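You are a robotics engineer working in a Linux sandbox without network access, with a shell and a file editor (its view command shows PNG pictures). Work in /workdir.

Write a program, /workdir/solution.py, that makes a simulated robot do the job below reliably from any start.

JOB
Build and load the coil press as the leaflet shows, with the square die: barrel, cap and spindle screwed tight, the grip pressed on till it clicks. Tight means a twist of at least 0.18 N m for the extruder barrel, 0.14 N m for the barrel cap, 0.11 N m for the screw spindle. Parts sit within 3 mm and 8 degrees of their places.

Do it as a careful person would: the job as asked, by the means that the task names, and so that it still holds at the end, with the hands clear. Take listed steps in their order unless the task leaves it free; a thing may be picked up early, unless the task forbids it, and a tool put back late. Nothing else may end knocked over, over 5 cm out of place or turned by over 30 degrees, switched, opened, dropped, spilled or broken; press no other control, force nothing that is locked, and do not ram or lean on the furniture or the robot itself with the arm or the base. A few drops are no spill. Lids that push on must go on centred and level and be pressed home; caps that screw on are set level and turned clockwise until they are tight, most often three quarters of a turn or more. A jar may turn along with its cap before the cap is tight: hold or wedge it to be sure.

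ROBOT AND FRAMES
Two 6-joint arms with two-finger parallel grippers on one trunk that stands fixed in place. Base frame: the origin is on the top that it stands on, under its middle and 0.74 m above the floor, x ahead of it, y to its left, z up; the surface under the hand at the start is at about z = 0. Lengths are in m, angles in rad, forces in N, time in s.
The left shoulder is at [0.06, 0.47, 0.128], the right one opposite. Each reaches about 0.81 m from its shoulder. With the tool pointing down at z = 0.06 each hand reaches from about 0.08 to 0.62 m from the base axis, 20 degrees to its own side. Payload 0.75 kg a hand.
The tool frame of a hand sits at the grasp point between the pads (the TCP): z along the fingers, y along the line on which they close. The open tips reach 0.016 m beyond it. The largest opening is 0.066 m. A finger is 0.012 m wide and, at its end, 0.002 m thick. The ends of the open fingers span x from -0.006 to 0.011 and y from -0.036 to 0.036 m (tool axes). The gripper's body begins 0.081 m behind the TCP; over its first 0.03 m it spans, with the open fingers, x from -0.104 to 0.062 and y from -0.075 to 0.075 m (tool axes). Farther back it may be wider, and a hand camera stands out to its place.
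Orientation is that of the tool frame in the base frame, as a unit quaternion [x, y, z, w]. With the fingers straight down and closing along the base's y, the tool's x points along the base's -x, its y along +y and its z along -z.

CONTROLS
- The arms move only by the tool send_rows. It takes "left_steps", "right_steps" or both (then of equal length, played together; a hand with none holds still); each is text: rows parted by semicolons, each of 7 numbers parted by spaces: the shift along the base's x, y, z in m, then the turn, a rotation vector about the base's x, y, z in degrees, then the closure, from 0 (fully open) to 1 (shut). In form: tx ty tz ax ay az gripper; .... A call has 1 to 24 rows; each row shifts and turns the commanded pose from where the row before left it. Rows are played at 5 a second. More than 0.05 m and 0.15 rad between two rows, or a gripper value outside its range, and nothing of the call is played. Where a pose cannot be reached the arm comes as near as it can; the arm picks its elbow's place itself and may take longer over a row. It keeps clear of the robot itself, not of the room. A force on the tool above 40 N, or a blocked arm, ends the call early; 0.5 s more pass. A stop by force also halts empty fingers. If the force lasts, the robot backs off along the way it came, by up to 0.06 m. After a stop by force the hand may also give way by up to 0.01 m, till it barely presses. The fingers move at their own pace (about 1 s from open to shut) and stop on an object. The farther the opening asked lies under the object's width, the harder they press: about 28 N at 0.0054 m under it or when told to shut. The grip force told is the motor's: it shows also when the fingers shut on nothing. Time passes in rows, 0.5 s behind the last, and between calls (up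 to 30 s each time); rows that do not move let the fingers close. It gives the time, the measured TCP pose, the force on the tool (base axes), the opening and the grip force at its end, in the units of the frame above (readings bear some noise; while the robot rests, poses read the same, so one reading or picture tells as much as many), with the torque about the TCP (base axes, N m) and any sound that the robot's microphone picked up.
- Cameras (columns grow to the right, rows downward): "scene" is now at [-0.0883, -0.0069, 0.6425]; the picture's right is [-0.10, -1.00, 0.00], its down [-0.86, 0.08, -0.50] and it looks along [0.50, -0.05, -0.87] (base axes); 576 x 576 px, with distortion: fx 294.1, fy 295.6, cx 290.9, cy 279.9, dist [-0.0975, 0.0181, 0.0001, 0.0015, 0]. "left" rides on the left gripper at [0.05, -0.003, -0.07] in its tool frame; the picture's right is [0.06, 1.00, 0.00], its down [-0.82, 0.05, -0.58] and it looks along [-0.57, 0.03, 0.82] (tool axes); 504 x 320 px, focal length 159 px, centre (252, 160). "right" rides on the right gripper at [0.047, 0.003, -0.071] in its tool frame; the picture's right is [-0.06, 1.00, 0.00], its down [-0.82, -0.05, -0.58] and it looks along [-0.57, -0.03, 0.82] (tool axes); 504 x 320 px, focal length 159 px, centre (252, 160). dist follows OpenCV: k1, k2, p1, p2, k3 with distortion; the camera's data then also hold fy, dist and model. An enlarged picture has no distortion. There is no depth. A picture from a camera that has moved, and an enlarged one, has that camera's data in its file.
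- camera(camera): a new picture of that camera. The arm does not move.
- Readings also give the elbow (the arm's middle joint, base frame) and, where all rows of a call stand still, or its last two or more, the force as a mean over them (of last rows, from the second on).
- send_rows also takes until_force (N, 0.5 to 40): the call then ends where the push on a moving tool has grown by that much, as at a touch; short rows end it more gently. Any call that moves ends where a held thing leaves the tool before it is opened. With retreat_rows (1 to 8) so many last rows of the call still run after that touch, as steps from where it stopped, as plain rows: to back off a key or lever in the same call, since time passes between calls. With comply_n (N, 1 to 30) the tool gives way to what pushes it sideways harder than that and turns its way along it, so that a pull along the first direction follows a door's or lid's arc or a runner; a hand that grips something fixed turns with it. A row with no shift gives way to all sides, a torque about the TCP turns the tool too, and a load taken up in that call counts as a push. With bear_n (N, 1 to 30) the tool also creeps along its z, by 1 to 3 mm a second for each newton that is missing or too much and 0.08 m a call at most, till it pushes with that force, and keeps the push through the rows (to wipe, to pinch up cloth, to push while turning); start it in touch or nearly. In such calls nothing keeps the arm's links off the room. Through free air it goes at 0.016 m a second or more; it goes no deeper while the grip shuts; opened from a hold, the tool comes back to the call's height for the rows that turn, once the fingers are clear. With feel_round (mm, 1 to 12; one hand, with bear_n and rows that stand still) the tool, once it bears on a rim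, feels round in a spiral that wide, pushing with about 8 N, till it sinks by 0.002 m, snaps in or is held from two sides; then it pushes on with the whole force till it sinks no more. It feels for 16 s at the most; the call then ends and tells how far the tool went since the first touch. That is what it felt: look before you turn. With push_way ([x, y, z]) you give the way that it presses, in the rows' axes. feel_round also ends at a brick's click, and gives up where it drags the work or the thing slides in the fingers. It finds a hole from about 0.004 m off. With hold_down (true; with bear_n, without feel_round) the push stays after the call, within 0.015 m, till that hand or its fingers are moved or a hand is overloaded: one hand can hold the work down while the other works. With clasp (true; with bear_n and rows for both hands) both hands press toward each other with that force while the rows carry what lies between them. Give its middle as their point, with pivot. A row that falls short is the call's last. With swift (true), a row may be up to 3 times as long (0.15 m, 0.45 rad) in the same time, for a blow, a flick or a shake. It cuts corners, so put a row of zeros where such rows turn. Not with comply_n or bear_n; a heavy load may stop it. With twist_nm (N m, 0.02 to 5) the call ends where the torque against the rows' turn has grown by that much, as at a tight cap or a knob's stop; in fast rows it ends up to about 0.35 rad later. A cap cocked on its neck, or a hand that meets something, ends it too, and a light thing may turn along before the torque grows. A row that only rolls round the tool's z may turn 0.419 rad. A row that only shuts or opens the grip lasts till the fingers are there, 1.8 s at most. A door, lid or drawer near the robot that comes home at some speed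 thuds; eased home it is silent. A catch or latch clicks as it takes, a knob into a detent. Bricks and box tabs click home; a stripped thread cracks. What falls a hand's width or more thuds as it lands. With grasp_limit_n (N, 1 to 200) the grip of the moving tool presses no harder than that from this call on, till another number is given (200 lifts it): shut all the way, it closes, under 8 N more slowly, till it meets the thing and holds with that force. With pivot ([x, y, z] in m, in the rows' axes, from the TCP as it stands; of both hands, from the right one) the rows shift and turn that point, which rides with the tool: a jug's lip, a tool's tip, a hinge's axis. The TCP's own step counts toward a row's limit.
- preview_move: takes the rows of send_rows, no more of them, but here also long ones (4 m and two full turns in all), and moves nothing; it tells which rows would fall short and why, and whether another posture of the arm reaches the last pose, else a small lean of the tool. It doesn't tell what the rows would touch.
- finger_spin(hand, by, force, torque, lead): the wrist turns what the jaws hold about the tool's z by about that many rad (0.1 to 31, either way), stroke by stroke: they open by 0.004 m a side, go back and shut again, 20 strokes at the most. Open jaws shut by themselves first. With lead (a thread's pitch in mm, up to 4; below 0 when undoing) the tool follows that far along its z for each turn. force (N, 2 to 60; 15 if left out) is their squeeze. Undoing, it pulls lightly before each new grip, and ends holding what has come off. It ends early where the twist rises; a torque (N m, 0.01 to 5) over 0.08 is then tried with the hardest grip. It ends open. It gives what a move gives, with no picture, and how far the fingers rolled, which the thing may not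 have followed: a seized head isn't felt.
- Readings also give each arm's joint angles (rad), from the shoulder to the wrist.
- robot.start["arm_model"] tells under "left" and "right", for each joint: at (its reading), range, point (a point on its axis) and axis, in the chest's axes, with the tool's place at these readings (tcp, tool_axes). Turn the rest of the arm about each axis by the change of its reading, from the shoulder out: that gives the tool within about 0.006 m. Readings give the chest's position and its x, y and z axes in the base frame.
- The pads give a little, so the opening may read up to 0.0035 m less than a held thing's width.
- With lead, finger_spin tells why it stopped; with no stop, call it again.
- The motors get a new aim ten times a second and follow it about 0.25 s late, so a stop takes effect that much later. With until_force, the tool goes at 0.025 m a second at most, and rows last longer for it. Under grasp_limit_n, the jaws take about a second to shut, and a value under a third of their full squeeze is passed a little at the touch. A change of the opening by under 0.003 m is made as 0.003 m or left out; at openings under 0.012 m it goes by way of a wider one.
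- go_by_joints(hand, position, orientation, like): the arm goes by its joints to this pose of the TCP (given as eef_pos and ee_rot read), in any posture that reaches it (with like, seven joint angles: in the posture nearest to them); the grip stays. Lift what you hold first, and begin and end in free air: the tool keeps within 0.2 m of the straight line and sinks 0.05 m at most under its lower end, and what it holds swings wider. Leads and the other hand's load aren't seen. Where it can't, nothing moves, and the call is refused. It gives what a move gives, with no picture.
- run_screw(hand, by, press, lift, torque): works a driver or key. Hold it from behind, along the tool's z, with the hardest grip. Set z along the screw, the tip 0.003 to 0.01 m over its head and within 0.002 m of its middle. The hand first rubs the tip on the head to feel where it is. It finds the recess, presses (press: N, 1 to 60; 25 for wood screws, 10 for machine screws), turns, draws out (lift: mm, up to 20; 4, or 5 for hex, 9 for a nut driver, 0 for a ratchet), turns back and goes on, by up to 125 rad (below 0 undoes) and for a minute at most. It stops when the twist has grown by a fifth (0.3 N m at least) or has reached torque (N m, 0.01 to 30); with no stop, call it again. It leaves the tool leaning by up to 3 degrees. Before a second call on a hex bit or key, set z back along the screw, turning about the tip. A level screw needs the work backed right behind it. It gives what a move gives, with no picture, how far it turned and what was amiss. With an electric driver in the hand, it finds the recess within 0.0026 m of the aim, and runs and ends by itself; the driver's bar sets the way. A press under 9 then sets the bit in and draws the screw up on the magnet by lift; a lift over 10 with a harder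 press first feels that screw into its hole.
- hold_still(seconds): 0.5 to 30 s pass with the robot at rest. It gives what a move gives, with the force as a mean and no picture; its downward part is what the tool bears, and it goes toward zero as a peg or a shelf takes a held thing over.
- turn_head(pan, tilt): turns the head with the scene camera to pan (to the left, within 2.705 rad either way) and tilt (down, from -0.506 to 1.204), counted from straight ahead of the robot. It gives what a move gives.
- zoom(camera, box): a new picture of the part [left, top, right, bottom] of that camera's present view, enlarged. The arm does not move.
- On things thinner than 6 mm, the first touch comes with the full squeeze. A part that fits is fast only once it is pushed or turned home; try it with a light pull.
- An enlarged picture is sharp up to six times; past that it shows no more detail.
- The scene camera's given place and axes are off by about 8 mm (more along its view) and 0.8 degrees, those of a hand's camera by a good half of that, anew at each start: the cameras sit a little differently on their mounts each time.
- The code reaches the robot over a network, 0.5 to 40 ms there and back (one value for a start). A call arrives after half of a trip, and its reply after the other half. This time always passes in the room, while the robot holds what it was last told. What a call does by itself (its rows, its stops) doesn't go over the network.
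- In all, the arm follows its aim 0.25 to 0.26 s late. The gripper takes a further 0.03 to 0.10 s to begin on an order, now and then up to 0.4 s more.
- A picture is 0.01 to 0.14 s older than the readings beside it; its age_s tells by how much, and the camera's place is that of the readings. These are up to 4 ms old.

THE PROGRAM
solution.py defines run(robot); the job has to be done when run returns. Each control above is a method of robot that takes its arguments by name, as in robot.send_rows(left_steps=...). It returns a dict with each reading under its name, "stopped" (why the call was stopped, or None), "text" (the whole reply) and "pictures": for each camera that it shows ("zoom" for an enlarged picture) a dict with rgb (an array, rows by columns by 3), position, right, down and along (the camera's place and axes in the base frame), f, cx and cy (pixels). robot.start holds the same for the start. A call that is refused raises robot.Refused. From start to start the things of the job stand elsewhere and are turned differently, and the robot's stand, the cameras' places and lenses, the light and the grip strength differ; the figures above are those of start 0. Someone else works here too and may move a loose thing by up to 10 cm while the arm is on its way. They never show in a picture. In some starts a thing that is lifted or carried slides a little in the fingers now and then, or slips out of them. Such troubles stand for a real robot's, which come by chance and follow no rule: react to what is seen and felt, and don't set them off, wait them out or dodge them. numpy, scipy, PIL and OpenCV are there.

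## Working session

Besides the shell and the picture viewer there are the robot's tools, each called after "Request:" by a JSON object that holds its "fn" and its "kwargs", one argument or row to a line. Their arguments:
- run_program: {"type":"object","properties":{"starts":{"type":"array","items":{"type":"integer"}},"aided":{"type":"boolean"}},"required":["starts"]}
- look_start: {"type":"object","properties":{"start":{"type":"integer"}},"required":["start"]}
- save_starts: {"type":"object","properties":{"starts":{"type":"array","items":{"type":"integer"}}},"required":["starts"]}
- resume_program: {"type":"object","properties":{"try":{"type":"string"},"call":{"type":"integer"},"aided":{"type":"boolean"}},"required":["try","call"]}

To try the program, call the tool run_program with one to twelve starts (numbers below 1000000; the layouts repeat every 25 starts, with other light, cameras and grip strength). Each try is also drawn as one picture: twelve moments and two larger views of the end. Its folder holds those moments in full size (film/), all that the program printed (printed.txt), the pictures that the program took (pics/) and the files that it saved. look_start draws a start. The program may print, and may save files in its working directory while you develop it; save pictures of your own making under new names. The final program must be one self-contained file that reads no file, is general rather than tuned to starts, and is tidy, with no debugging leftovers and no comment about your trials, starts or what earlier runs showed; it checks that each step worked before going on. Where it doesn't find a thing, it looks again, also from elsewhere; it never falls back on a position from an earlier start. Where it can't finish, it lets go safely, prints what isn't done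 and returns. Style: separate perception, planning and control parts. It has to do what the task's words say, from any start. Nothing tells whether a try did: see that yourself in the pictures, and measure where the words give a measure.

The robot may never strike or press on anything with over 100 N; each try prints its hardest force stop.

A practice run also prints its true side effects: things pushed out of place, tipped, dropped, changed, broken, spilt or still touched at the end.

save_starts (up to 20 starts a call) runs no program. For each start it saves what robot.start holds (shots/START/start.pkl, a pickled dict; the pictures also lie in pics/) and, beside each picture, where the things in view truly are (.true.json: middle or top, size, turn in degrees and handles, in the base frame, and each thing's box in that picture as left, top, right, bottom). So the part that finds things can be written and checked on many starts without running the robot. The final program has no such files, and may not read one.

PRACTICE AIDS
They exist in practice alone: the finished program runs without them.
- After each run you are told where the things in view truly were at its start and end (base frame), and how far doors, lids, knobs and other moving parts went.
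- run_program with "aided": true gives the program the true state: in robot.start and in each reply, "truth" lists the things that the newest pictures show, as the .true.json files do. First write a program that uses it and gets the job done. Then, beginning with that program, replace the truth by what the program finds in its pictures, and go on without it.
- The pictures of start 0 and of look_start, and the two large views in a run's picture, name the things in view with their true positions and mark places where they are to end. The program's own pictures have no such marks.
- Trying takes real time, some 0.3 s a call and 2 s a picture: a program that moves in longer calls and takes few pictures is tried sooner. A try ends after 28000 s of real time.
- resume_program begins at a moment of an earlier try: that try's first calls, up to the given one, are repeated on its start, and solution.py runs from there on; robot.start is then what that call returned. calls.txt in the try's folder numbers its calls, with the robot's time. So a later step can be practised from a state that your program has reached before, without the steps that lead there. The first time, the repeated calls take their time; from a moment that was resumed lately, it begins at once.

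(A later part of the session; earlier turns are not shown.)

```bash
cd /workdir && cat src/p3_planning.py
```

```text
# ======================================================================================
# Planning
# ======================================================================================

JOINTS = [0, 1, 3, 4, 5, 6]     # the readings list a third joint that these arms lack
LIMIT_MARGINS = np.array([0.17, 0.06, 0.17, 0.17, 0.17, 0.17])
DETOUR = 9                      # the cost of having to lay a part down once more
HOVER = 0.04                    # height from which the hand comes down on a thing


class Chain:
    """Kinematics of one arm: waist, shoulder, elbow and a spherical wrist."""

    def __init__(self, start, hand):
        model = start["arm_model"][hand]
        points = np.array(model["point"]) + start["chest position"]
        at = np.array(model["at"])[JOINTS]
        self.limits = np.array(model["range"])[JOINTS]
        self.sense = np.sign(model["axis"][0][2])
        self.shoulder = points[1]
        upper = points[3] - points[1]
        self.upper, self.fore = norm(upper), norm(points[5] - points[3])
        self.hand = norm(np.add(model["tcp"], start["chest position"]) - points[5])
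        self.crook = np.arctan2(upper @ heading(self.sense * at[0]), upper[2]) - at[1]

    def links(self, q):
        """The elbow's place, the wrist's place and the tool's pose."""
        waist = rot_z(self.sense * q[0])
        elbow = self.shoulder + waist @ rot_y(q[1] + self.crook)[:, 2] * self.upper
        forearm = waist @ rot_y(q[1] + q[2])
        wrist = elbow + forearm[:, 2] * self.fore
        R = forearm @ rot_z(self.sense * q[3]) @ rot_y(q[4]) @ rot_z(self.sense * q[5])
        return elbow, wrist, Pose(R, wrist + R[:, 2] * self.hand)

    def forward(self, q):
        return self.links(q)[2]

    def jacobian(self, q, point):
        """How a point of the tool frame shifts, and the tool turns, with each joint."""
        tool = self.forward(q)
        moved = [self.forward(q + nudge) for nudge in 1e-5 * np.eye(6)]
        return np.array([np.r_[pose(point) - tool(point), rotvec(pose.R @ tool.R.T)]
                         for pose in moved]).T / 1e-5

    def stretch(self, pose):
        """How much of its full length the arm needs for a pose."""
        return norm(pose.at(-self.hand) - self.shoulder) / (self.upper + self.fore)

    def inverse(self, pose):
        """Joint angles for a pose, or as near to it as the arm stretches."""
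        wrist = pose.at(-self.hand) - self.shoulder
        azimuth, out, span = np.arctan2(wrist[1], wrist[0]), norm(wrist[:2]), norm(wrist)
        cosine = (self.upper ** 2 + span ** 2 - self.fore ** 2) / (2 * self.upper * span)
        upper = np.arctan2(out, wrist[2]) - np.arccos(np.clip(cosine, -1, 1))
        fore = np.arctan2(out - self.upper * np.sin(upper), wrist[2] - self.upper * np.cos(upper))
        rest = (rot_z(azimuth) @ rot_y(fore)).T @ pose.R
        return np.array([self.sense * azimuth, upper - self.crook, fore - upper + self.crook,
                         self.sense * np.arctan2(rest[1, 2], rest[0, 2]),
                         np.arccos(np.clip(rest[2, 2], -1, 1)),
                         self.sense * np.arctan2(rest[2, 1], -rest[2, 0])])

    def strain(self, pose):
        """How awkward a pose is: 0 is easy, infinity is out of range or singular."""
        q, stretch = self.inverse(pose), self.stretch(pose)
        room = (np.minimum(q - self.limits[:, 0], self.limits[:, 1] - q) - LIMIT_MARGINS).min()
        if not 0.3 < stretch < 0.985 or room < 0 or q[4] < 0.2:
            return np.inf
        return (12 * max(stretch - 0.87, 0) + 30 * max(stretch - 0.96, 0) + max(0.33 - room, 0)
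                + 1.5 * max(0.6 - q[4], 0) + 0.1 * abs(q[3]) + 0.05 * abs(q[5]))

    def dead_band(self, q):
        """Each joint's mean of command minus reading, and half the width of its dead band."""
        _, wrist, tool = self.links(q)
        near, far = np.array([wrist - self.shoulder, tool.p - self.shoulder]) @ heading(self.sense * q[0])
        lever = max(0.525 * near + 0.475 * far - 0.45, -0.25)
        return (np.array([0, -17.1 - 62.4 * lever, -10.6 - 15 * (far - near), 0, 0, 0]) / 1000,
                np.array([2.9, 18.7 + 28.3 * lever, 8.5, 1.8, 2.8, 3.3]) / 1000)

    def facing(self, point, lean=0.0, roll=0.0, swing=0.0):
        """A tool pose: pointing down, leant outward (or swung aside from that), rolled."""
        out = point - self.shoulder
        R = rot_z(np.arctan2(out[1], out[0]) + swing) @ rot_y(np.pi - lean) @ rot_z(roll)
        return Pose(R, point)


def hand_spheres(opening, load=()):
    """The gripper, and the points of what it holds, as rows of x, y, z, radius."""
    body = [(x, y, z) for x in np.linspace(-0.104, 0.062, 8) for y in np.linspace(-0.075, 0.075, 7)
            for z in (-0.081, -0.111) if x > -0.06 or abs(y) < 0.04]
    fingers = np.hstack([np.vstack([TIPS + side * opening / 2 * Y, finger_points(opening, side)])
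                         for side in (1, -1)])
    points = np.vstack([fingers.reshape(-1, 3), np.reshape(load, (-1, 3))])
    bulges = [(0.05, 0, -0.07, 0.017), (-0.075, 0, -0.125, 0.035), (0, 0, -0.135, 0.05),
              (0, 0, -0.17, 0.045)]
    return np.vstack([np.column_stack([points, np.zeros(len(points))]),
                      np.column_stack([body, np.full(len(body), 0.003)]), bulges])


def arm_spheres(chain, q, hand):
    elbow, wrist, tool = chain.links(q)
    flanks = np.outer([0.026, -0.026], heading(chain.sense * q[0] + np.pi / 2))
    return np.vstack([np.column_stack([tool(hand[:, :3]), hand[:, 3]]),
                      np.linspace([*wrist, 0.045], [*elbow, 0.045], 9),
                      *(np.linspace([*elbow + flank, 0.04], [*chain.shoulder + flank, 0.04], 10)[:-3]
                        for flank in flanks)])


class World:
    """Where everything stands, as far as it is known."""

    def __init__(self):
        self.places = {}        # pose of each loose or built-in part, and of the fixtures
        self.built = []

    def press(self):
        """The shape of the press's top parts as built so far, in the stand's frame."""
        layers = [STAND, *self.built]
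        drawn = [part for part in layers if part is STAND or part.thread][-2:]
        return stacked([(part.shape, part.seat) for part in drawn],
                       [(part.shape, part.seat) for part in layers if part not in drawn])

    def floor(self, points, margin=0.0):
        """The height of the table or the board under points, the board widened by a margin."""
        local = np.abs(self.places[BOARD].inv(points))
        return BOARD.height * (local < BOARD.shape.bounds[1] + margin)[..., :2].all(-1)

    def rested(self, part, pose, eye, leeway):
        """A sighted pose, moved along the line of sight until it rests on the floor, within a leeway."""
        if (np.abs(self.places[STAND].inv(part.middle(pose))[:2]) < STAND.shape.bounds[1][:2]).all():
            return pose
        points, sight = pose(part.shape.hull), part.middle(pose) - eye
        sunk = (self.floor(points, -0.006) - points[:, 2]).max()
        raised = (points[:, 2] - self.floor(points, 0.006)).min()
        lift = max(sunk - leeway / 2, 0) - max(raised - leeway - 0.009 * (part in RAILS), 0)
        return pose.shifted(lift * sight / min(sight[2], -0.5 * norm(sight)))

    def neighbours(self, part):
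        """The small things so near a loose part that they may be in the fingers' way."""
        outline = self.places[part](part.shape.hull)
        return [other for other, pose in self.places.items()
                if other in ORDER + BYSTANDERS and other not in [part, *self.built]
                and other.shape.distance(pose.inv(outline)).min() < 0.03]

    def move_press(self, stand):
        self.places[STAND] = stand
        self.places.update({part: stand.shifted(part.seat * Z) for part in self.built})

    def clearance(self, spheres, ignore=(), table=True):
        """The least gap, up to 0.1, between the spheres and any thing not ignored."""
        points, radii = spheres[:, :3], spheres[:, 3]
        gap = min(float((points[:, 2] - radii).min()), 0.1) if table else 0.1
        for thing, pose in self.places.items():
            if thing not in ignore:
                local = pose.inv(points)
                low, high = thing.shape.bounds
                near = np.maximum(low - local, local - high).max(1) - radii < gap
                if near.any():
                    gap = min(gap, float((thing.shape.distance(local[near]) - radii[near]).min()))
        return gap


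def joint_span(a, b):
    return float((np.abs(b - a) * [2.2, 2.2, 1.6, 1, 1, 0.8]).max())


def grasp(part, azimuth, lean, side=1):
    """A tool pose in a part's frame, leaning from its axis; the ring is taken by its wall."""
    R = rot_z(azimuth) @ rot_y(np.pi - lean)
    height = part.hold - ((TIPS - PINCH) @ R[2]).min()
    return Pose(R, height * Z) @ Pose(p=side * 0.02515 * Y * (part is RING) - PINCH)


def grasps(part, pose):
    """Ways to take a part from above: a cost, its pose with x turned downhill, a grasp of that."""
    leans = np.radians([-120, -105, -90, -78, -65, -50, -35, -20, 0,
                        15, 24, 32, 40, 46, 52, 56, 60, 66, 71, 77, 90, 105, 120])
    for end in ends(part, pose):
        if end.axis[2] < 0.9:
            end = end @ Pose(rot_z(np.arctan2(-end.R[2, 1], -end.R[2, 0])))
        upright = end.axis[2] > 0.75
        spare = part.height - part.hold - 0.006 if upright and part.stands else 0
        for azimuth, lean, side in product(around(36 if upright else 72), leans,
                                           (1, -1)[:1 + (part is RING)]):
            way = grasp(part, azimuth, lean, side)
            R = end.R @ way.R
            if R[2, 2] < -0.49 and abs(R[2, 1]) < 0.5:
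                cost = 1.5 * abs(R[2, 1]) + 0.4 * np.arccos(-R[2, 2].clip(-1)) + 0.5 * max(way.R[2, 0], 0)
                for rise in np.arange(0, max(spare, 0.001), 0.0039):
                    yield cost + 100 * rise, end, way.shifted(rise * Z)


def bearing(tool):
    """The azimuth that a tool faces, square to the line on which its fingers close."""
    return float(np.arctan2(-tool.R[0, 1], tool.R[1, 1]))


def approach_width(part, spare=0.016):
    return min(part.width + spare, FULL_OPENING)


@dataclass
class Carry:
    """A way to bring a part from one pose to another in one grasp."""
    cost: float
    source: Pose
    grasp: Pose
    target: Pose
    opening: float = None       # of the fingers as they come down on it


class Planner:
    """Finds postures, routes and grasps for one arm that keep clear of the world."""

    def __init__(self, world, arm):
        self.world, self.arm, self.chain = world, arm, arm.chain
        self.hand = arm.spheres()
        self.efforts, self.picks = {}, {}

    def gap(self, q, hand=None, ignore=()):
        spheres = arm_spheres(self.chain, q, self.hand if hand is None else hand)
        return self.world.clearance(spheres, ignore)

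    def route(self, goal):
        """Joint postures that lead to the goal posture, raising the arm where need be, or None."""
        start = self.arm.q
        ends = [(q, min(self.gap(q), 0.025) - 0.003) for q in (start, goal)]

        def clear(a, b, margin):
            return all(self.gap(q) >= min(margin, *(gap + 0.06 * joint_span(q, end)
                                                    for end, gap in ends))
                       for q in np.linspace(a, b, 2 + int(joint_span(a, b) / 0.05)))

        def raised(q, by):
            return np.clip(q + by * np.array([0, -1, 0.2, 0, 0.5, 0]), *self.chain.limits.T)

        lifts = sorted(product((0, 0.12, 0.25, 0.45, 0.7), repeat=2), key=sum)
        detours = [[raised(start, a), raised(goal, b)] for a, b in lifts]
        chance = np.random.default_rng(0)
        for a, b in lifts[3:] * 3:
            via = raised((start + goal) / 2, 0.4) + chance.normal(0, 0.3, 6) * [1, 1, 1, 0, 0, 0]
            detours.append([raised(start, a), via, raised(goal, b)])
        for margin, detour in product((0.025, 0.012, 0.004), detours):
            corners = [start, *detour, goal]
            if all(clear(a, b, margin) for a, b in zip(corners, corners[1:])):
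                return corners[1:]
        return None

    def escape(self):
        """A tool pose next to the present one at which the arm has more room."""
        steps = 0.015 * np.array(list(product((0, -1, 1), (0, -1, 1), (1, 0))))
        return max(map(self.arm.pose.shifted, steps), key=lambda tool: self.gap(self.chain.inverse(tool)))

    def viewpoints(self, point, distances=(0.085, 0.13, 0.2), slant=0.0):
        """Tool poses from which the hand's camera sees a point well, the easiest first.

        slant is the angle from the vertical that the line of sight should have at least.
        """
        found = []
        for distance, lean, roll, swing in product(distances, (0, 0.3, 0.6, 0.9),
                                                   np.arange(-3, 4) * 0.85, (0, -0.7, 0.7)):
            tool = self.chain.facing(point, lean, roll, swing) @ Pose(p=(-0.015, 0, -distance))
            askew = angle_between(point - tool(self.arm.mount.p), -Z)
            cost = (self.chain.strain(tool) + 0.6 * max(askew - 0.4, 5 * (slant - askew), 0)
                    + 0.2 * lean + 3 * distance)
            if ((lean or not swing) and cost < np.inf and askew < 1.05
                    and self.gap(self.chain.inverse(tool)) > 0.03):
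                found.append((cost, tool))
        return [tool for _, tool in sorted(found, key=lambda entry: entry[0])]

    def overviews(self, point):
        """Tool poses from which the hand's camera looks nearly straight down on a point."""
        found, inward = [], unit((self.chain.shoulder - point) * [1, 1, 0])
        for slant, lean, roll, swing in product((0.1, 0.2, 0.3), (0, 0.3, 0.6, 0.9, 1.1),
                                                np.arange(-6, 7) * 0.45, (0, -0.6, 0.6)):
            R = self.chain.facing(point, lean, roll, swing).R
            tool = Pose(R, point + 0.1 * (Z + slant * inward) - R @ self.arm.mount.p)
            view = self.arm.outlook(tool)
            off_centre = np.abs(2 * view.project(point) / view.size - 1).max()
            cost = self.chain.strain(tool) + 3 * slant + 0.5 * off_centre
            if cost < np.inf and off_centre < 0.7 and self.gap(self.chain.inverse(tool)) > 0.015:
                if self.arm.mask(view, tool).shows(view.project([point]))[0]:
                    found.append((cost, tool))
        return [tool for _, tool in sorted(found, key=lambda entry: entry[0])]

    def vantages(self, tool, shape, pose, level):
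        """Poses near a tool pose that show a shape past the load, above all from a level up."""
        aside, found = tool.R[:, 1], []
        for side, back, up in product((0, 0.035, -0.035, 0.065, -0.065), (0, 0.03, 0.06, -0.03),
                                      (0.02, 0.045, 0.07)):
            near = tool.shifted(side * aside - back * np.cross(aside, Z) + up * Z)
            if self.chain.strain(near) < np.inf and self.gap(self.chain.inverse(near)) > 0.008:
                view = self.arm.mask(self.arm.outlook(near), near)
                points, pixels, _ = edges_in_picture(view, shape, pose, 3)
                shown = view.shows(pixels)
                steep = unit(view.pose.p - [*pose.p[:2], level])[2]
                worth = shown.mean() + np.mean([0, *shown[points[:, 2] > level]]) + min(steep, 0.55)
                found.append((5 * norm(near.p - tool.p) - worth, near))
        return [near for _, near in sorted(found, key=lambda entry: entry[0])]

    def has_room(self, part, tool, opening=None):
        """Whether the hand can come straight down to a part at this tool pose, and shut."""
        margin = min(part.hold / 2, 0.002)
        hand = np.vstack([hand_spheres(opening or approach_width(part)),
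                          hand_spheres(part.width)[:20]])
        return all(self.chain.strain(tool.shifted(up * Z)) < np.inf
                   and self.gap(self.chain.inverse(tool.shifted(up * Z)), hand, [part]) > margin
                   for up in (0, 0.02, HOVER))

    def reaches(self, part, spot):
        """Whether the hand can come down on a spot at all."""
        return any(self.has_room(part, self.chain.facing(spot + 0.03 * Z, lean, 0, swing))
                   for lean, swing in product((0.7, 1.0, 0.4), (0, 0.5, -0.5, 1, -1)))

    def effort(self, part, tool):
        """The cost of letting a part go at this tool pose; it is infinite without room."""
        key = (part, *np.round(np.r_[200 * tool.p, 20 * tool.R[:, :2].ravel()]))
        if key not in self.efforts:
            cost = self.chain.strain(tool) + 0.3 * angle_between(tool.axis, -Z)
            fits = cost < np.inf and self.has_room(part, tool.shifted(0.004 * Z))
            self.efforts[key] = cost if fits else np.inf
        return self.efforts[key]

    def first_turn(self, part, tool):
        """Cost and angle of turning a part in the grasp that brought it, so that its thread takes."""
        options, worst = [], 0
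        for angle in (0, 0.5, 1):
            turned = tool.turned(rot_z(-angle), self.world.places[STAND].p)
            worst = max(worst, self.effort(part, turned)) if worst < np.inf else worst
            options.append((worst + 1.2 * (1 - angle), angle))
        return min(options)

    def setting(self, part, way, targets):
        """The cost and pose of the easiest target for a part in this grasp."""
        def cost(target):
            if part.thread and target.p[2] > part.entry:    # on the press
                return self.first_turn(part, target @ way)[0]
            return self.effort(part, target @ way)

        return min(((cost(target), target) for target in targets), key=lambda pair: pair[0],
                   default=(np.inf, None))

    def carry(self, part, source, targets):
        """The easiest way to take a part to one of the targets(grasp); its cost may be infinite."""
        if source not in self.picks:
            self.picks[source] = sorted(((cost + self.chain.strain(end @ way), end, way)
                                         for cost, end, way in grasps(part, source)),
                                        key=lambda pick: pick[0])
        best = Carry(np.inf, source, None, None)
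        outline = source(part.shape.hull)
        lift = np.clip((self.world.floor(outline) - outline[:, 2]).max(), 0, 0.003) * Z
        for cost, end, way in self.picks[source]:
            if cost + 0.2 >= best.cost:
                break
            setting, target = self.setting(part, way, targets(way))
            for risk, spare in ((0, 0.016), (1.5, 0.006)):
                carry = Carry(cost + risk + 1.5 * setting, end, way, target, approach_width(part, spare))
                if carry.cost < best.cost and self.has_room(part, (end @ way).shifted(lift), carry.opening):
                    best = carry
        return best

    def upright(self, point, way, swings=(0, 18, -18, 34, -34, 50, -50, 70, -70, 150, -150)):
        """Upright poses at a point that turn a grasp of the part to various bearings."""
        ahead = bearing(self.chain.facing(point))
        return [Pose(rot_z(ahead + swing - bearing(way)), point) for swing in np.radians(swings)]

    def entries(self, part, way):
        """The poses in which a part in this grasp can begin to enter the press."""
        stand = self.world.places[STAND]
        if part is DIE:
            return [Pose(rot_z(yaw), stand.at(part.entry)) for yaw in around(4, stand.yaw)]
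        if part is RING:    # it is drawn taut across the arm, where that is soft
            return self.upright(stand.at(part.entry), way, (0, 15, -15, 30, -30))
        return self.upright(stand.at(part.entry), way)

    def delivery(self, part, source):
        """The easiest way to take a part straight to the press, with the camera above its rim."""
        def targets(way):
            return self.entries(part, way) if way.axis[2] < (-0.42 if part.stands else -0.3) else []

        return self.carry(part, source, targets)

    def unloading(self):
        """A way to set the load down on any free spot, held as it is, whatever its attitude."""
        part, held = self.arm.part, self.arm.held
        for lean, spot in product((0.6, 0.3, 0.9, 0), free_spots(self.world, part, [self.arm])):
            load = self.chain.facing(spot, lean) @ held
            load = load.shifted(spot - [*part.middle(load)[:2], load(part.shape.hull)[:, 2].min()])
            if self.has_room(part, (load @ held.inv).shifted(0.004 * Z)):
                return Carry(0, None, held.inv, load)
        raise Trouble(f"there is no room to put down the {part.name}")

    def stroke(self, part, pose):
        """Lean, first bearing and angle of a long and easy stroke for screwing a part."""
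        ahead, found = bearing(self.chain.facing(pose.p)), []
        for lean, half, swing in product(np.radians([15, 24, 32, 40, 48, 56]),
                                         (0.75, 0.6, 0.45, 0.3), (0, 0.3, -0.3)):
            tools = [Pose(p=pose.p) @ grasp(part, ahead + swing + k * half, lean)
                     for k in (1, 0.5, 0, -0.5, -1)]
            cost = max(map(self.chain.strain, tools)) - 1.5 * half + 0.2 * lean
            found.append((cost, tools, (lean, ahead + swing + half, 2 * half)))
        for cost, tools, stroke in sorted(found, key=lambda entry: entry[0]):
            if cost < np.inf and all(self.has_room(part, tool) for tool in tools):
                return stroke
        raise Trouble(f"the hand has no room to turn the {part.name}")


def free_spots(world, part, arms):
    """Places of the board with room for a part, the one that the arms reach best first."""
    board, found = world.places[BOARD], []
    radius = max(part.shape.bounds[1][0], part.height / 2)
    for x, y in product(np.arange(-0.3, 0.301, 0.02), np.arange(-0.11, 0.111, 0.02)):
        spot = board([x, y, BOARD.height])
        room = world.clearance(np.array([[*spot + 0.02 * Z, 0]]), [part, BOARD], False) - radius
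        if room > 0.012 and abs(y) + radius < 0.135:
            reach = max(norm(spot - arm.chain.shoulder) for arm in arms)
            found.append((reach - 1.5 * min(room, 0.045), spot))
    spots = []
    for _, spot in sorted(found, key=lambda entry: entry[0]):
        if all(norm(spot - other) > 0.035 for other in spots):
            spots.append(spot)
    return spots


def ferrying(world, part, arm, builder, limit=np.inf):
    """The easiest way for an arm to lay a part where the builder, or itself, can take it on.

    Its cost is infinite if there is none under the limit.
    """
    mover, taker = Planner(world, arm), Planner(world, builder)
    stages = [(spot, taker) for spot in free_spots(world, part, [arm, builder])
              if mover.reaches(part, spot) and taker.reaches(part, spot)][:10]
    if arm is not builder:
        stages += [(spot, mover) for spot in free_spots(world, part, [arm])
                   if mover.reaches(part, spot)][:4]
    level = Pose(rot_y(np.pi / 2), (-part.height / 2, 0, part.shape.bounds[1][0]))
    choices = [([Pose(p=spot)], taker) for spot, taker in stages if part.stands]
    choices += [([Pose(rot_z(yaw), spot) @ level for yaw in around(12)], taker)
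                for spot, taker in stages if part.lies]
    best = Carry(np.inf, None, None, None)
    for count, (rests, taker) in enumerate(choices):
        if min(best.cost, limit) < min(2.4 + 0.4 * count, DETOUR):
            break
        for rest in rests:
            def targets(way):
                return mover.upright(rest.p, way) if rest.axis[2] > 0.9 else [rest]

            if arm.part:
                cost, target = mover.setting(part, arm.held.inv, targets(arm.held.inv))
                carry = Carry(1.5 * cost, None, arm.held.inv, target)
            else:
                carry = mover.carry(part, world.places[part], targets)
            if carry.cost + 0.5 < min(best.cost, limit):
                carry.cost = max(carry.cost, 1.2) + min(taker.delivery(part, rest).cost, DETOUR)
                best = carry if carry.cost < min(best.cost, limit) else best
    return best
```

```bash
cd /workdir && cat src/p0_head.py src/p4_control.py; cat mk.sh; cat exp/h4.py
```

```text
"""Builds and loads the coil press as its leaflet shows.

Parts of this file: geometry, part models, perception, planning, control, the job.
Lengths are in m and angles in rad, except in the part models, which are in mm.
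"""
from dataclasses import dataclass, replace
from functools import cached_property
from itertools import product

import cv2
import numpy as np
from scipy.optimize import least_squares
from scipy.spatial.distance import cdist
from scipy.spatial.transform import Rotation


class Trouble(Exception):
    """A step did not work out; the message says what was seen or felt."""


# ======================================================================================
# Geometry
# ======================================================================================

X, Y, Z = np.eye(3)


def rot(vector):
    return Rotation.from_rotvec(vector).as_matrix()


def rotvec(matrix):
    return Rotation.from_matrix(matrix).as_rotvec()


def rot_y(angle):
    c, s = np.cos(angle), np.sin(angle)
    return np.array([[c, 0, s], [0, 1, 0], [-s, 0, c]])


def rot_z(angle):
    c, s = np.cos(angle), np.sin(angle)
    return np.array([[c, -s, 0], [s, c, 0], [0, 0, 1]])


def norm(vector):
    return float(np.linalg.norm(vector))


def unit(vector):
    return np.asarray(vector, float) / (norm(vector) + 1e-12)


def wrap(angle, period=2 * np.pi):
    return (angle + period / 2) % period - period / 2


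def angle_between(a, b):
    return float(np.arccos(np.clip(unit(a) @ unit(b), -1, 1)))


def turn_onto(a, b):
    """The least rotation that takes direction a to direction b."""
    axis = np.cross(a, b)
    if norm(axis) < 1e-9:
        axis = np.cross(a, X if abs(unit(a)[0]) < 0.9 else Y)
    return rot(unit(axis) * angle_between(a, b))


def around(count, start=0.0):
    return start + np.arange(count) * 2 * np.pi / count


def heading(azimuth):
    return np.array([np.cos(azimuth), np.sin(azimuth), 0.0])


class Pose:
    """A rigid transform: rotation R, then shift p."""

    def __init__(self, R=None, p=(0, 0, 0)):
        self.R = np.eye(3) if R is None else R
        self.p = np.array(p, float)

    def __matmul__(self, other):
        return Pose(self.R @ other.R, self.p + self.R @ other.p)

    def __call__(self, points):
        return np.asarray(points) @ self.R.T + self.p

    @property
    def inv(self):
        return Pose(self.R.T, -self.R.T @ self.p)

    @property
    def axis(self):
        return self.R[:, 2]

    @property
    def yaw(self):
        return float(np.arctan2(self.R[1, 0], self.R[0, 0]))

    def at(self, height):
        """The point that far along the pose's own z."""
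        return self.p + height * self.axis

    def shifted(self, shift):
        return Pose(self.R, self.p + shift)

    def turned(self, R, about):
        return Pose(R @ self.R, about + R @ (self.p - about))

    def toward(self, other, share):
        return Pose(rot(share * rotvec(other.R @ self.R.T)) @ self.R,
                    self.p + share * (other.p - self.p))


# ======================================================================================
# Control
# ======================================================================================

FULL_OPENING = 0.066
STIFFNESS = np.array([43, 140, 200, 78, 37, 10.4])      # of the joints, N m per rad


class Link:
    """Passes calls to the robot and keeps the newest readings."""

    def __init__(self, robot):
        self.robot, self.now = robot, robot.start

    def __call__(self, control, **arguments):
        try:
            reply = getattr(self.robot, control)(**arguments)
        except self.robot.Refused as refusal:
            raise Trouble(f"the robot refused: {refusal}") from refusal
        if "left_eef_pos" in reply:
            self.now = reply
        return reply


class Arm:
    """One arm with its camera. Its poses are corrected for the joints' zero errors."""

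    def __init__(self, link, hand):
        self.link, self.hand = link, hand
        self.chain = Chain(link.now, hand)
        self.offsets = np.zeros(6)      # true joint angles minus their readings
        self.shift = np.zeros(3)        # from the frame of its readings to the working frame
        self.slack = np.zeros(6)        # where each command stands in its dead band
        self.closure = 0.0
        self.parked = False
        self.lens = link.now["pictures"][hand]
        given = self.read_pose.inv @ camera_pose(self.lens)
        self.mount, self.mount_fit = find_mount(View(self.lens, given), self.opening)
        self.part, self.held = None, None       # what it holds, and where in the tool frame

    def read(self, name):
        return self.link.now[f"{self.hand}_{name}"]

    @property
    def read_pose(self):
        return Pose(Rotation.from_quat(self.read("ee_rot")).as_matrix(), self.read("eef_pos"))

    @property
    def q(self):
        return self.chain.inverse(self.read_pose.shifted(self.shift)) + self.offsets

    @property
    def pose(self):
        return self.chain.forward(self.q)

    @property
    def eye(self):
        return self.pose(self.mount.p)

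    @property
    def opening(self):
        return self.read("opening")

    @property
    def load(self):
        """The pose of what it holds."""
        return self.pose @ self.held

    def rebase(self, shift):
        self.shift = self.shift + shift
        self.chain.shoulder = self.chain.shoulder + shift

    def spheres(self):
        load = self.held(self.part.shape.hull) if self.part else ()
        return hand_spheres(self.opening, load)

    def carrying(self, target, tool):
        """The tool pose nearest to a given one that puts the load's foot and axis on a target."""
        load = tool @ self.held
        R = turn_onto(load.axis, target.axis)
        if self.part is DIE:
            R = rot_z(wrap(target.yaw - Pose(R @ load.R).yaw, np.pi / 2)) @ R
        return tool.turned(R, load.p).shifted(target.p - load.p)

    def send(self, steps, **options):
        """Play rows of shift and turn; returns why they were stopped, if they were."""
        for first in range(0, len(steps), 24):
            rows = [" ".join(f"{v:.6f}" for v in (*step[:3], *np.degrees(step[3:]), self.closure))
                    for step in steps[first:first + 24]]
            reply = self.link("send_rows", **{f"{self.hand}_steps": ";".join(rows)}, **options)
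            if reply["stopped"]:
                self.relax()
                return reply["stopped"]
        return None

    def relax(self):
        """Note that the robot has put the command onto the measured pose."""
        droop, play = self.chain.dead_band(self.q)
        self.slack = np.clip(-droop, -play, play)

    def follow(self, path, force=None, rest=1, **options):
        """Go through joint postures, one a row, taking up the dead bands on the way.

        With a force, the tool is taken to be in touch, and bears on the work that hard.
        """
        start = last = self.q
        droop, play = self.chain.dead_band(start)
        aims, side = [start + droop + self.slack], np.clip(self.slack / play, -1, 1)
        for q in path:
            droop, play = self.chain.dead_band(q)
            moving = np.abs(q - last) > 0.25 * np.sqrt(play * 0.002)
            side, last = np.where(moving, np.sign(q - last), side), np.where(moving, q, last)
            bend = 0 if force is None else force @ self.chain.jacobian(q, PINCH)[:3] / STIFFNESS
            aims.append(last + droop + side * play + bend)
        poses = [self.chain.forward(aim - self.offsets) for aim in aims]
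        steps = []
        for a, b in zip(poses, poses[1:]):
            step = np.r_[b.p - a.p, rotvec(b.R @ a.R.T)]
            count = 1 + int(max(norm(step[:3]) / 0.048, norm(step[3:]) / 0.145))
            steps += [step / count] * count
        stopped = self.send(steps + [np.zeros(6)] * rest, **options)
        if not stopped:
            self.slack = aims[-1] - droop - self.q
        if not stopped and force is None:
            moved = (np.abs(self.q - start) > 0.004) & (np.abs(side) == 1)
            self.slack = np.where(moved, side * play, np.clip(self.slack, -play, play))
        return stopped

    def line(self, goal, step=0.012, **options):
        """Go straight to a pose, by about step a row."""
        start = self.pose
        span = max(norm(goal.p - start.p), 0.15 * norm(rotvec(goal.R @ start.R.T)))
        count = 1 + int(span / step)
        path = [self.chain.inverse(start.toward(goal, (i + 1) / count)) for i in range(count)]
        return self.follow(path, **options)

    def swing(self, start, centre, angle, sink=0.0, **options):
        """Turn from a pose about the vertical through a point, sinking by so much."""
        shares = np.linspace(0, 1, 2 + int(abs(angle) / 0.125))[1:]
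        poses = [start.turned(rot_z(s * angle), centre).shifted(-s * sink * Z) for s in shares]
        return self.follow([self.chain.inverse(pose) for pose in poses], **options)

    def settle(self, goal, point=PINCH, aside=0.0005, height=0.0015, tilt=0.02, tries=8):
        """Correct until a point of the tool frame is in its place within these tolerances.

        Joints that would have to cross their dead band first are spared where others will do.
        """
        weights, stalled = 1 / np.array([aside, aside, height, tilt, tilt, tilt]), []
        for _ in range(tries):
            q, pose, play = self.q, self.pose, self.chain.dead_band(self.q)[1]
            miss = weights * np.r_[goal(point) - pose(point), rotvec(goal.R @ pose.R.T)]
            slopes = weights[:, None] * self.chain.jacobian(q, point)

            def correction(free):
                used = slopes * free
                damping = np.diag(0.02 * (slopes ** 2).sum(0))
                step = np.linalg.solve(used.T @ used + damping, used.T @ miss)
                doubt = 0.12 * (np.abs(np.sign(step) * play - self.slack) + np.abs(step) + play / 4)
                return norm(np.r_[slopes @ step - miss, (slopes * doubt * free).ravel()]), step

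            _, step = min(map(correction, product((0, 1), repeat=6)), key=lambda c: c[0])
            if norm(miss) < 1 or not step.any() or self.follow([q + step]):
                break
            if norm(slopes @ (self.q - q)) > 0.25 * norm(slopes @ step):
                stalled = []
            elif np.abs(sum(stalled := [*stalled, step])).max() > 0.012:    # something is in the way
                self.slack = self.slack + sum(stalled)
                break

    def travel(self, postures):
        """Go by the joints through some postures, easing in and out."""
        corners = np.array([self.q, *postures])
        marks = np.r_[0, np.cumsum([joint_span(a, b) + 1e-9 for a, b in zip(corners, corners[1:])])]
        share = np.linspace(0, 1, 3 + int(marks[-1] / 0.08))[1:]
        along = marks[-1] * (share - 0.12 * np.sin(2 * np.pi * share))
        return self.follow(np.column_stack([np.interp(along, marks, q) for q in corners.T]))

    def open(self, width=FULL_OPENING):
        gripping = self.closure == 1
        self.closure = float(np.clip(1 - width / FULL_OPENING, 0, 1))
        self.send([np.zeros(6)])
        if gripping:
            self.relax()
        self.part = self.held = None

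    def shut(self, squeeze):
        self.closure = 1.0
        self.send([np.zeros(6)], grasp_limit_n=squeeze)

    def bear_down(self):
        """Press straight down ever harder, then ease off; returns whether something clicked."""
        goal = self.pose.shifted(-0.002 * Z)
        for force in (10, 18, 24, 29, 34):
            stopped = self.line(goal, force=-force * Z, rest=3)
            clicked = any(sound in self.link.now["text"] for sound in ("snap", "click"))
            if clicked or stopped:
                break
        self.line(self.pose, force=0 * Z)
        return clicked

    def outlook(self, tool):
        """The geometry of the hand's whole view at a tool pose."""
        return View(self.lens, tool @ self.mount)

    def mask(self, view, tool, load=True):
        """Hide the fingers in a view, and what they hold."""
        for side in (1, -1):
            view.hide(tool(finger_points(self.opening, side)), 2)
        if load and self.part:
            view.hide_body(self.part.shape, tool @ self.held)
        return view

    def look(self, points=None, margin=0.0, load=True):
        """A new view from the hand, enlarged on some points."""
        view = take_view(self.link, self.hand, self.outlook(self.pose), points, margin)
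        return self.mask(view, self.pose, load)


def take_view(link, camera, whole, points, margin):
    """A new picture of a camera whose whole view is given, enlarged to show some points."""
    share, centre = 1.0, whole.size / 2
    if points is not None:
        pixels = whole.project(points)
        extent = np.ptp(pixels, axis=0) + 2 * margin / max(whole.pixel_size(points.mean(0)), 1e-4)
        share = np.clip((extent / whole.size).max(), 1 / 5.5, 1)
        centre = (pixels.min(0) + pixels.max(0)) / 2
    half = whole.size * share / 2
    centre = np.clip(centre, half, whole.size - half)
    box = [float(v) for v in (*(centre - half), *(centre + half))]
    return View(link("zoom", camera=camera, box=box)["pictures"]["zoom"], whole.pose)
#!/bin/bash
# mk.sh            -> dev wrapper for a full run;  mk.sh RUN TAG [upto] -> resume wrapper
cd /workdir; python build.py
if [ -z "$1" ]; then
printf "import sys; sys.path.insert(0,'/workdir/src')\nimport dw\ndef run(robot): dw.full(robot)\n" > solution.py
else
d=$(ls -d /workdir/runs/$1* | head -1)
printf "import sys; sys.path.insert(0,'/workdir/src')\nimport dw\ndef run(robot): dw.resume(robot,'$d/ck_$2.pkl',${3:-9})\n" > solution.py
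basename $d; grep "checkpoint $2 " $d/trace.txt
fi
import sys; sys.path.insert(0,'/workdir/src')
from dv import *
ims=[]; import prog; SC=[]; _s=prog.scan
def sc(v,p,*a):
    r=_s(v,p,*a); SC.append((p,r)); return r
prog.scan=sc
for s in (0,3,8,10,15,17):
    v0=pickle.load(open(f'runs/033_start{s}/table.pkl','rb'))
    T={t['name']:t for t in json.load(open(f'shots/{s}/pics/000_scene.true.json'))['things']}
    t=time.time()
    lo,hi=(-0.02,-0.6),(0.8,0.6)
    v=overhead([v0],lo,hi); c=overhead([v0],lo,hi,0.003)
    Lp=find_leaflet(c)
    for u in (v,c):
        for f in leaflet_faces(Lp): u.hide(f,3)
    B=find_flat(c,BOARD.shape,np.array([.39,0,0]),.33); B=locate(v,BOARD.shape,None,[B.pose],.005); 
    eye=v0.pose.p; R=turn_onto(B.pose.axis,Z); fix=Pose().turned(R,eye); fix=fix.shifted(-fix(B.pose.p)[2]*Z); v0.pose=fix@v0.pose; Bp=fix@B.pose
    v=overhead([v0],lo,hi); c=overhead([v0],lo,hi,0.003)
    floor=lambda p: BOARD.height*bool((np.abs(Bp.inv(p)[:2])<BOARD.shape.bounds[1][:2]).all())
    Lp=find_leaflet(c)
    for f in leaflet_faces(Lp): v.hide(f,6)
    S=find_stand(v,STAND.shape,floor)
    v.hide_body(STAND.shape,S.pose)
    for y in (-.47,.47): v.hide(np.array([[.05,y,z]+r*heading(a) for a in around(12) for z,r in ((0,.125),(.2,.07))]))
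    v.hide(np.array([[x,0,0]+.056*heading(a) for a in around(12) for x in (0,-.15)]))
    v.hide_mask(find_cloths(v)|find_floor(v)); t1=time.time(); free=v.free.copy()
    SC.clear(); pl=find_parts(v,ORDER+BYSTANDERS,floor); t2=time.time(); v.free=free
    e0=S.pose.p-T['extruder stand']['centre']; e0[2]=0
    print(s,'stand',e0*1000,'board',(Bp.p-T['coil press ware board']['centre']-e0)[:2]*1000,'leaf',(Lp.p-T['coil press leaflet']['centre']-e0)[:2]*1000,'t %.0f %.0f'%(t1-t,t2-t1))
    im=draw(v,BOARD.shape,Bp,k=.6); o=[]
    im[cv2.resize(free,im.shape[1::-1])==0]//=2
    for p in ORDER+BYSTANDERS:
        if p in pl: draw(v,p.shape,pl[p],im,.6)
        o.append('%s %s %.2f'%(p.name.split()[-1][:4],np.round((p.middle(pl[p])-e0-T[p.name]['centre'])*1000).astype(int) if p in pl and p.name in T else p in pl,judge(v,p.shape,p.colour,pl[p]).score if p in pl else 0))
    print('   ','; '.join(o))
    ims.append(im)
    for p,r in SC:
        if p in (BARREL,SPINDLE): print('      ',p.name[-6:],[(int(1000*norm(p.middle(x.pose)-e0-T[p.name]['centre'])),round(x.score,2)) for x in r])
mont(ims,2)
```

```bash
cd /workdir && cat src/dw.py src/off.py tr.sh; ls runs/053_start167 | head -30; ls exp; cat src/dv.py | head -40
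```

```text
"""Practice wrapper round prog: traces to a file, crops, checkpoints."""
from dv import *
import prog, copyreg, traceback, builtins
S=type('S',(),dict(n=0,crops=0,shop=None,truth={},wall={},t=0.,t0=time.time(),f=None,log=[]))
def say(*a):
    if S.f is None: S.f=open('trace.txt','a',buffering=1)
    builtins.print('#%d t%.0f'%(S.n,S.t),*a,file=S.f)
def pr(*a):
    say('>>',*a); builtins.print('#%d'%S.n,*a)
prog.print=pr
def tdict(r):
    t=r.get('truth')
    if t is None: return {}
    return {x['name']:x for x in (t['things'] if isinstance(t,dict) else t)}
_call=Link.__call__
def call(s,control,**k):
    w=time.time()
    try: r=_call(s,control,**k)
    finally: S.n+=1
    S.wall[control]=S.wall.get(control,np.zeros(3))+[1,time.time()-w,sum(v.count(';')+1 for a,v in k.items() if 'steps' in a)]
    S.t=r.get('t',S.t); S.truth.update(tdict(r)); S.fresh=tdict(r)
    S.log.append((control,k,{a:b for a,b in r.items() if a not in('pictures','truth')}))
    if r.get('stopped'): say('STOP',r['stopped'][:110])
    if control=='send_rows':
        h=[l for l in r['text'].split('\n') if 'heard' in l or 'short' in l]
        if h: say('TEXT',h)
    return r
Link.__call__=call
STATIC={**{p.name:p for p in vars(prog).values() if isinstance(p,Part)},**{'rails '+k.name:p for k,p in RAILS.items()}}
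def getpart(n): return STATIC[n]
def mkpart(d): return Part(**d)
def redpart(p):
    for k,v in STATIC.items():
        if v is p: return getpart,(k,)
    return mkpart,(dict(vars(p)),)
copyreg.pickle(Part,redpart)
def save(w,tag):
    r=w.link.robot; w.link.robot=None; w.calls=S.n
    pickle.dump(w,open('ck_%s.pkl'%tag,'wb')); w.link.robot=r; say('checkpoint',tag,'call',S.n)
def fix(w):
    h=w.cloths.shape; h.bounds[1][2]=.065; h.give=getattr(h,'give',.004); w.misses=getattr(w,'misses',0)
def load(robot,path):
    w=pickle.load(open(path,'rb')); w.link.robot=robot; S.n=w.calls; S.shop=w; fix(w); return w
def trace(cls,name,f,before=None):
    o=getattr(cls,name)
    def g(s,*a,**k):
        if before: before(s,*a,**k)
        t=time.process_time(); r=o(s,*a,**k)
        if f: f(s,r,time.process_time()-t,*a,**k)
        return r
    setattr(cls,name,g)
def mm(p): return '[%s]'%' '.join('%.1f'%(1000*v) for v in p)
def pp(P): return mm(P.p)+'(%.2f %.2f %.2f)'%tuple(P.axis)
def tr(name):
    t=getattr(S,'fresh',{}).get(name)
    if not t: return ''
    s=S.truth.get('extruder stand'); 
    rel=np.array(t['centre'])-[*s['centre'][:2],s['foot_top_z'][0]] if s and 'foot_top_z' in s else np.array(t['centre'])
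    return 'TRUE mid-stand %s y%.0f t%.0f'%(mm(rel),t['yaw'],t['tilt'])
def keep(im,txt):
    os.makedirs('c',exist_ok=True)
    if im.shape[1]<504: im=cv2.copyMakeBorder(im,0,0,0,504-im.shape[1],0)
    cv2.putText(im,'%d #%d %s'%(S.crops,S.n,txt),(3,13),0,0.45,(0,255,255),1,cv2.LINE_AA); cv2.imwrite('c/%03d.jpg'%S.crops,im); S.crops+=1
_look=Arm.look
def look(s,*a,**k):
    S.view=_look(s,*a,**k); return S.view
Arm.look=look
def on_sight(s,r,t,arm,part,guesses,radius,shape=None,doubt=None):
    v=S.view; shape=shape or part.shape
    os.makedirs('v',exist_ok=True)
    pickle.dump(dict(jpg=cv2.imencode('.png',v.rgb)[1],f=v.f,centre=v.centre,pose=v.pose,free=np.packbits(v.free),part=part,guesses=guesses,radius=radius,shape=shape,doubt=doubt,result=r),open('v/%03d.pkl'%S.crops,'wb'))
    st=s.world.places[STAND]
    say(' c%d'%S.crops,arm.hand[0],part.name[-12:],pp(r.pose),'e%.2f c%.2f s%.2f'%(r.edges,r.colour,r.score),'d',mm(part.middle(r.pose)-part.middle(guesses[0])),'%.1fs'%t,
        *(('mid-stand',mm(part.middle(r.pose)-st.p),tr(part.name)) if tr(part.name) else ()))
    keep(draw(v,shape,r.pose,k=320/v.rgb.shape[0]),'%s e%.2f c%.2f s%.2f'%(part.name,r.edges,r.colour,r.score))
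trace(Workshop,'sight',on_sight)
def on_survey(s,r,t):
    for p,P in s.world.places.items():
        if p.name not in('cloths','camera mast','rails'): say('  place',p.name,pp(P),'yaw %.0f'%np.degrees(P.yaw))
    say('survey %.1fs'%t); v=S.table; im=v.rgb[:,:,::-1].copy(); im[v.free==0]=im[v.free==0]*.7
    for p,P in s.world.places.items():
        if p in ORDER+BYSTANDERS+[STAND,BOARD]: draw(v,p.shape,P,im,1)
    cv2.imwrite('survey%d.jpg'%S.n,im)
trace(Workshop,'survey',on_survey)
_over=prog.overhead
def over(*a,**k):
    S.table=_over(*a,**k); return S.table
prog.overhead=over
trace(Workshop,'calibrate',lambda s,r,t,arm: say('calibrated',arm.hand,np.degrees(arm.offsets),mm(arm.shift)))
trace(Workshop,'pick',lambda s,r,t,arm,part,c: say('picked held',pp(arm.held),'op',arm.opening) if r else say('lies otherwise'),
      lambda s,arm,part,c: say('PICK',arm.hand[0],part.name,'cost %.1f lean %.0f tool'%(c.cost,np.degrees(np.arcsin(-c.grasp.R[2,0]))),np.round((c.source@c.grasp).axis,2),'->',pp(c.target)))
trace(Workshop,'check_load',lambda s,r,t,arm: say('held',pp(arm.held),'op',arm.opening))
trace(Workshop,'lay_down',None,lambda s,arm,c: say('LAY',arm.hand[0],arm.part.name,pp(c.target)))
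trace(Workshop,'search',None,lambda s,part: say('SEARCH',part.name))
trace(Workshop,'set_up',lambda s,r,t,pan: save(s,'setup'))
trace(Arm,'shut',lambda s,r,t,n: say('shut',n,'op %.1f F %.0f'%(s.opening*1000,s.read('finger_force'))) if not S.quiet else 0)
S.quiet=False
def on_follow(s,r,t,path,*a,**k):
    if S.lead and s.part:
        st=S.shop.world.places[STAND]; say('    foot',mm(s.load.p-st.p),'aim',mm((s.chain.forward(path[-1])@s.held).p-st.p),'tilt %.2f'%angle_between(s.load.axis,Z),'F',np.round(s.read('wrist_force')).astype(int))
S.lead=False
trace(Arm,'follow',on_follow)
def on_lead(s,r,t,arm,part,level,trim): say('led in',r,mm(arm.load.p-s.stand.p),'tilt %.2f'%angle_between(arm.load.axis,Z),'F',np.round(arm.read('wrist_force')),'op %.1f'%(arm.opening*1000))
trace(Job,'lead_in',on_lead,lambda s,arm,part,level,trim: say('LEAD',arm.hand[0],part.name,'lean %.0f'%np.degrees(angle_between(level.axis,-Z)),'stretch %.2f'%arm.chain.stretch(level),mm(trim)))
trace(Job,'lead_in',lambda *a: setattr(S,'lead',False),lambda *a: setattr(S,'lead',True))
trace(Job,'hook_on',lambda s,r,t,arm,level,trim: on_lead(s,r,t,arm,RING,level,trim),lambda s,arm,level,trim: say('HOOK',arm.hand[0],'lean %.0f'%np.degrees(angle_between(level.axis,-Z)),'ahead',np.round(unit((level(PINCH)-level(arm.held.p))*[1,1,0]),2),mm(trim)))
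trace(Job,'hook_on',lambda *a: setattr(S,'lead',False),lambda *a: setattr(S,'lead',True))
trace(Workshop,'calibrate_by',lambda s,r,t,arm,part,ch: say('by',part.name,r))
trace(Job,'inspect',lambda s,r,t,arm,part,*a,**k: say('  on press',pp(r.pose),'yaw %.0f'%np.degrees(r.pose.yaw)))
def b_stroke(*a): S.quiet=True
def on_stroke(s,r,t,arm,part,start,angle,vig):
    S.quiet=False; L=S.log[-3][2]
    say('stroke %.0f deg v%d Mz %.2f'%(np.degrees(angle),vig,L[arm.hand+'_moment'][2]),'op %.1f F%.0f'%(L[arm.hand+'_opening']*1000,L[arm.hand+'_finger_force']),'TWIST' if r else '')
trace(Job,'stroke',on_stroke,b_stroke)
trace(Arm,'bear_down',lambda s,r,t: setattr(S,'lead',False),lambda s: setattr(S,'lead',True))
trace(Job,'install',None,lambda s,part: (save(s.shop,str(ORDER.index(part))),say('=====',part.name,'wall %.0f'%(time.time()-S.t0))))
trace(Planner,'delivery',lambda s,r,t,part,src: say('  delivery',s.arm.hand[0],'cost %.1f %.1fs'%(r.cost,t)) if not S.quiet else 0)
_f=prog.ferrying
def ferry2(*a):
    t=time.process_time(); S.quiet=True; r=_f(*a); S.quiet=False; say('  ferry',a[2].hand,'%.1f s cost %.1f'%(time.process_time()-t,r.cost)); return r
prog.ferrying=ferry2
trace(Workshop,'__init__',lambda s,r,t,robot: setattr(S,'shop',s))
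def guarded(f):
    try: f()
    except Exception:
        say(traceback.format_exc()); builtins.print(traceback.format_exc()[-900:])
    finally:
        say('end wall %.0f cpu %.0f'%(time.time()-S.t0,time.process_time()),S.wall); pickle.dump(({},S.log),open('log.pkl','wb'))
def full(robot): guarded(lambda: prog.run(robot))
def resume(robot,path,upto=9):
    def go():
        w=load(robot,path); keep_all=list(ORDER); job=Job(w)
        try:
            for part in ORDER[len(w.world.built):upto]:
                job.install(part); w.world.built.append(part); w.world.move_press(job.stand); pr('The',part.name,'is in place.')
        except Trouble as e: pr('Stopped',e)
        save(w,'end')
        if upto==9: retreat(w)
    guarded(go)
"""Offline replay of saved views."""
from dw import *
def rundir(p): return sorted(glob.glob('/workdir/runs/%s*'%p))[0]
def getview(run,i):
    d=pickle.load(open(rundir(run)+'/v/%03d.pkl'%i,'rb')); rgb=cv2.imdecode(d['jpg'],1)
    v=View(dict(rgb=rgb,f=d['f'],cx=d['centre'][0]+.5,cy=d['centre'][1]+.5),d['pose']); v.free=np.unpackbits(d['free'])[:v.free.size].reshape(v.free.shape)
    return v,d
def picview(f):
    j=json.load(open(f[:-4]+'.json')); j['rgb']=cv2.imread(f)[:,:,::-1].copy(); return j
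#!/bin/bash
# tr.sh RUNPREFIX from to [grep -v pattern]
d=$(ls -d /workdir/runs/$1* | head -1)
awk -F'[# ]' -v a=$2 -v b=$3 '$2>=a && $2<=b' $d/trace.txt | grep -v -E "${4:-zzzz}" | sed -E 's/ t[0-9]+ / /; s/ [0-9.]+s mid-stand/ m/; s/TRUE mid-stand/T/; s/-0\.00/0/g; s/0\.00/0/g; s/1\.00/1/g' | cut -c1-175
c
calls.txt
ck_0.pkl
ck_1.pkl
ck_2.pkl
ck_3.pkl
ck_4.pkl
ck_5.pkl
ck_6.pkl
ck_7.pkl
ck_setup.pkl
film
film.png
log.pkl
pics
printed.txt
solution.py
survey18.jpg
survey262.jpg
survey278.jpg
survey299.jpg
survey603.jpg
trace.txt
v
__pycache__
a1.py
a2.py
a3.py
a4.py
a5.py
a6.py
a7.py
a8.py
a9.py
b1.py
c1.py
ck_barrel1.pkl
ck_barrel2.pkl
ck_barrel3.pkl
ck_barreldown.pkl
ck_barrelheld.pkl
ck_cal0.pkl
ck_calL.pkl
ck_cap1.pkl
ck_capheld.pkl
ck_capon.pkl
ck_clay.pkl
ck_die0.pkl
ck_dieheld.pkl
ck_gripdone.pkl
ck_gripdown.pkl
ck_gripheld.pkl
ck_gripon.pkl
ck_gripover.pkl
ck_piston.pkl
ck_ring0.pkl
ck_ringheld.pkl
ck_sp1.pkl
ck_spdown.pkl
ck_spheld.pkl
ck_spover.pkl
ck_white.pkl
d1.py
d2.py
d3.py
d4.pkl
d4.py
d5.py
e1.py
f1.py
g1.py
g2.pkl
g2.py
g3.py
g4.py
g5.py
g6.py
g7.py
h1.py
h2.py
h3.py
h4.py
h5.py
k1.py
k2.py
k3.py
k4.py
k5.py
k6.py
k7.py
m1.py
m2.py
m3.py
mount8.pkl
n1.py
n2.py
n3.py
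n4.py
n5.py
o1.py
o10.py
o11.py
o12.py
o2.py
o3.py
o4.py
o5.py
o6.py
o7.py
o8.py
o9.py
p1.py
stand.pkl
"""Practice helpers."""
import pickle,glob,json,time,sys,os
from prog import *
np.set_printoptions(precision=2, suppress=True, linewidth=200)
def draw(v,shape,pose,im=None,k=1.5,col=(0,255,0)):
    if im is None: im=cv2.resize(v.rgb[:,:,::-1],None,fx=k,fy=k,interpolation=cv2.INTER_CUBIC)
    _,U,_=edges_in_picture(v,shape,pose,4)
    for u,s in zip(U,v.shows(U)):
        if np.abs(u).max()<5000: cv2.circle(im,tuple(int(x) for x in ((u+.5)*k-.5)*16),11,col if s else (255,0,255),-1,cv2.LINE_AA,4)
    return im
def crop(v,shape,pose,size=380,txt=''):
    u=v.project(pose(shape.hull)); c=(u.max(0)+u.min(0))/2; k=float(np.clip(size/(np.ptp(u,axis=0).max()*1.25),0.7,5))
    im=draw(v,shape,pose,k=k); im=cv2.getRectSubPix(im,(size,size),tuple(float(x) for x in np.clip(c*k,0,np.array(im.shape[1::-1])-1)))
    cv2.putText(im,txt,(3,13),0,0.42,(0,255,255),1,cv2.LINE_AA); return im
def mont(ims,nc,f='view/a.png'):
    ims=list(ims)
    while len(ims)%nc: ims.append(ims[0]*0)
    cv2.imwrite('/workdir/'+f,np.vstack([np.hstack(ims[i:i+nc]) for i in range(0,len(ims),nc)]))
def dims(views,poses,make,prm,free,colour=None):
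    """Fit shape dimensions and poses together."""
    from scipy.optimize import least_squares
    prm=dict(prm); mk=lambda x:make(type('o',(),{**prm,**dict(zip(free,x))})); x=np.array([prm[k] for k in free],float); K=len(x)
    for sig in (4,3,3,2,2,1.5,1.5,1.2,1.2):
        A=np.zeros((K+6*len(views),)*2); b=np.zeros(len(A)); sh=mk(x)
        for i,(v,P) in enumerate(zip(views,poses)):
            W,u,n=edges_in_picture(v,sh,P,3); d,w=v.nearest_edges(u,n,sig); w=w*v.shows(u)/(1+(d/(.5*sig))**2)
            z=(W-v.pose.p)@v.pose.R; G=np.c_[n,-(n*z[:,:2]).sum(1)/z[:,2]]*v.f/z[:,2:]@v.pose.R.T
            L=P.inv(W); r=np.hypot(L[:,0],L[:,1]); J=np.zeros((len(W),len(A)))
            for j in range(K):
                s2=mk(x+np.eye(K)[j]); dL=np.zeros_like(L)
                for (z0,r0),(z1,r1) in zip(sh.circles,s2.circles):
                    m=(abs(L[:,2]-z0)<1e-6)&(abs(r-r0)<1e-6); dL[m]=np.c_[L[m,:2]*(r1/r0-1),np.full(m.sum(),z1-z0)]
                for (z0,z1,r0),(_,_,r1) in zip(sh.flanks,s2.flanks):
                    m=(L[:,2]>z0+1e-6)&(L[:,2]<z1-1e-6)&(abs(r-r0)<1e-6); dL[m,:2]=L[m,:2]*(r1/r0-1)
                J[:,j]=(G*(dL@P.R.T)).sum(1)
            J[:,K+6*i:K+6*i+6]=np.c_[G,np.cross(W-P.p,G)]; A+=J.T@(J*w[:,None]); b+=J.T@(w*d)
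        s=np.linalg.solve(A+np.diag([3.]*K+([1e4]*3+[1e2]*3)*len(views)),b); x=x+s[:K]
        poses=[Pose(rot(s[K+6*i+3:K+6*i+6])@P.R,P.p+s[K+6*i:K+6*i+3]) for i,P in enumerate(poses)]
    return {k:round(float(a),2) for k,a in zip(free,x)},mk(x),poses
```

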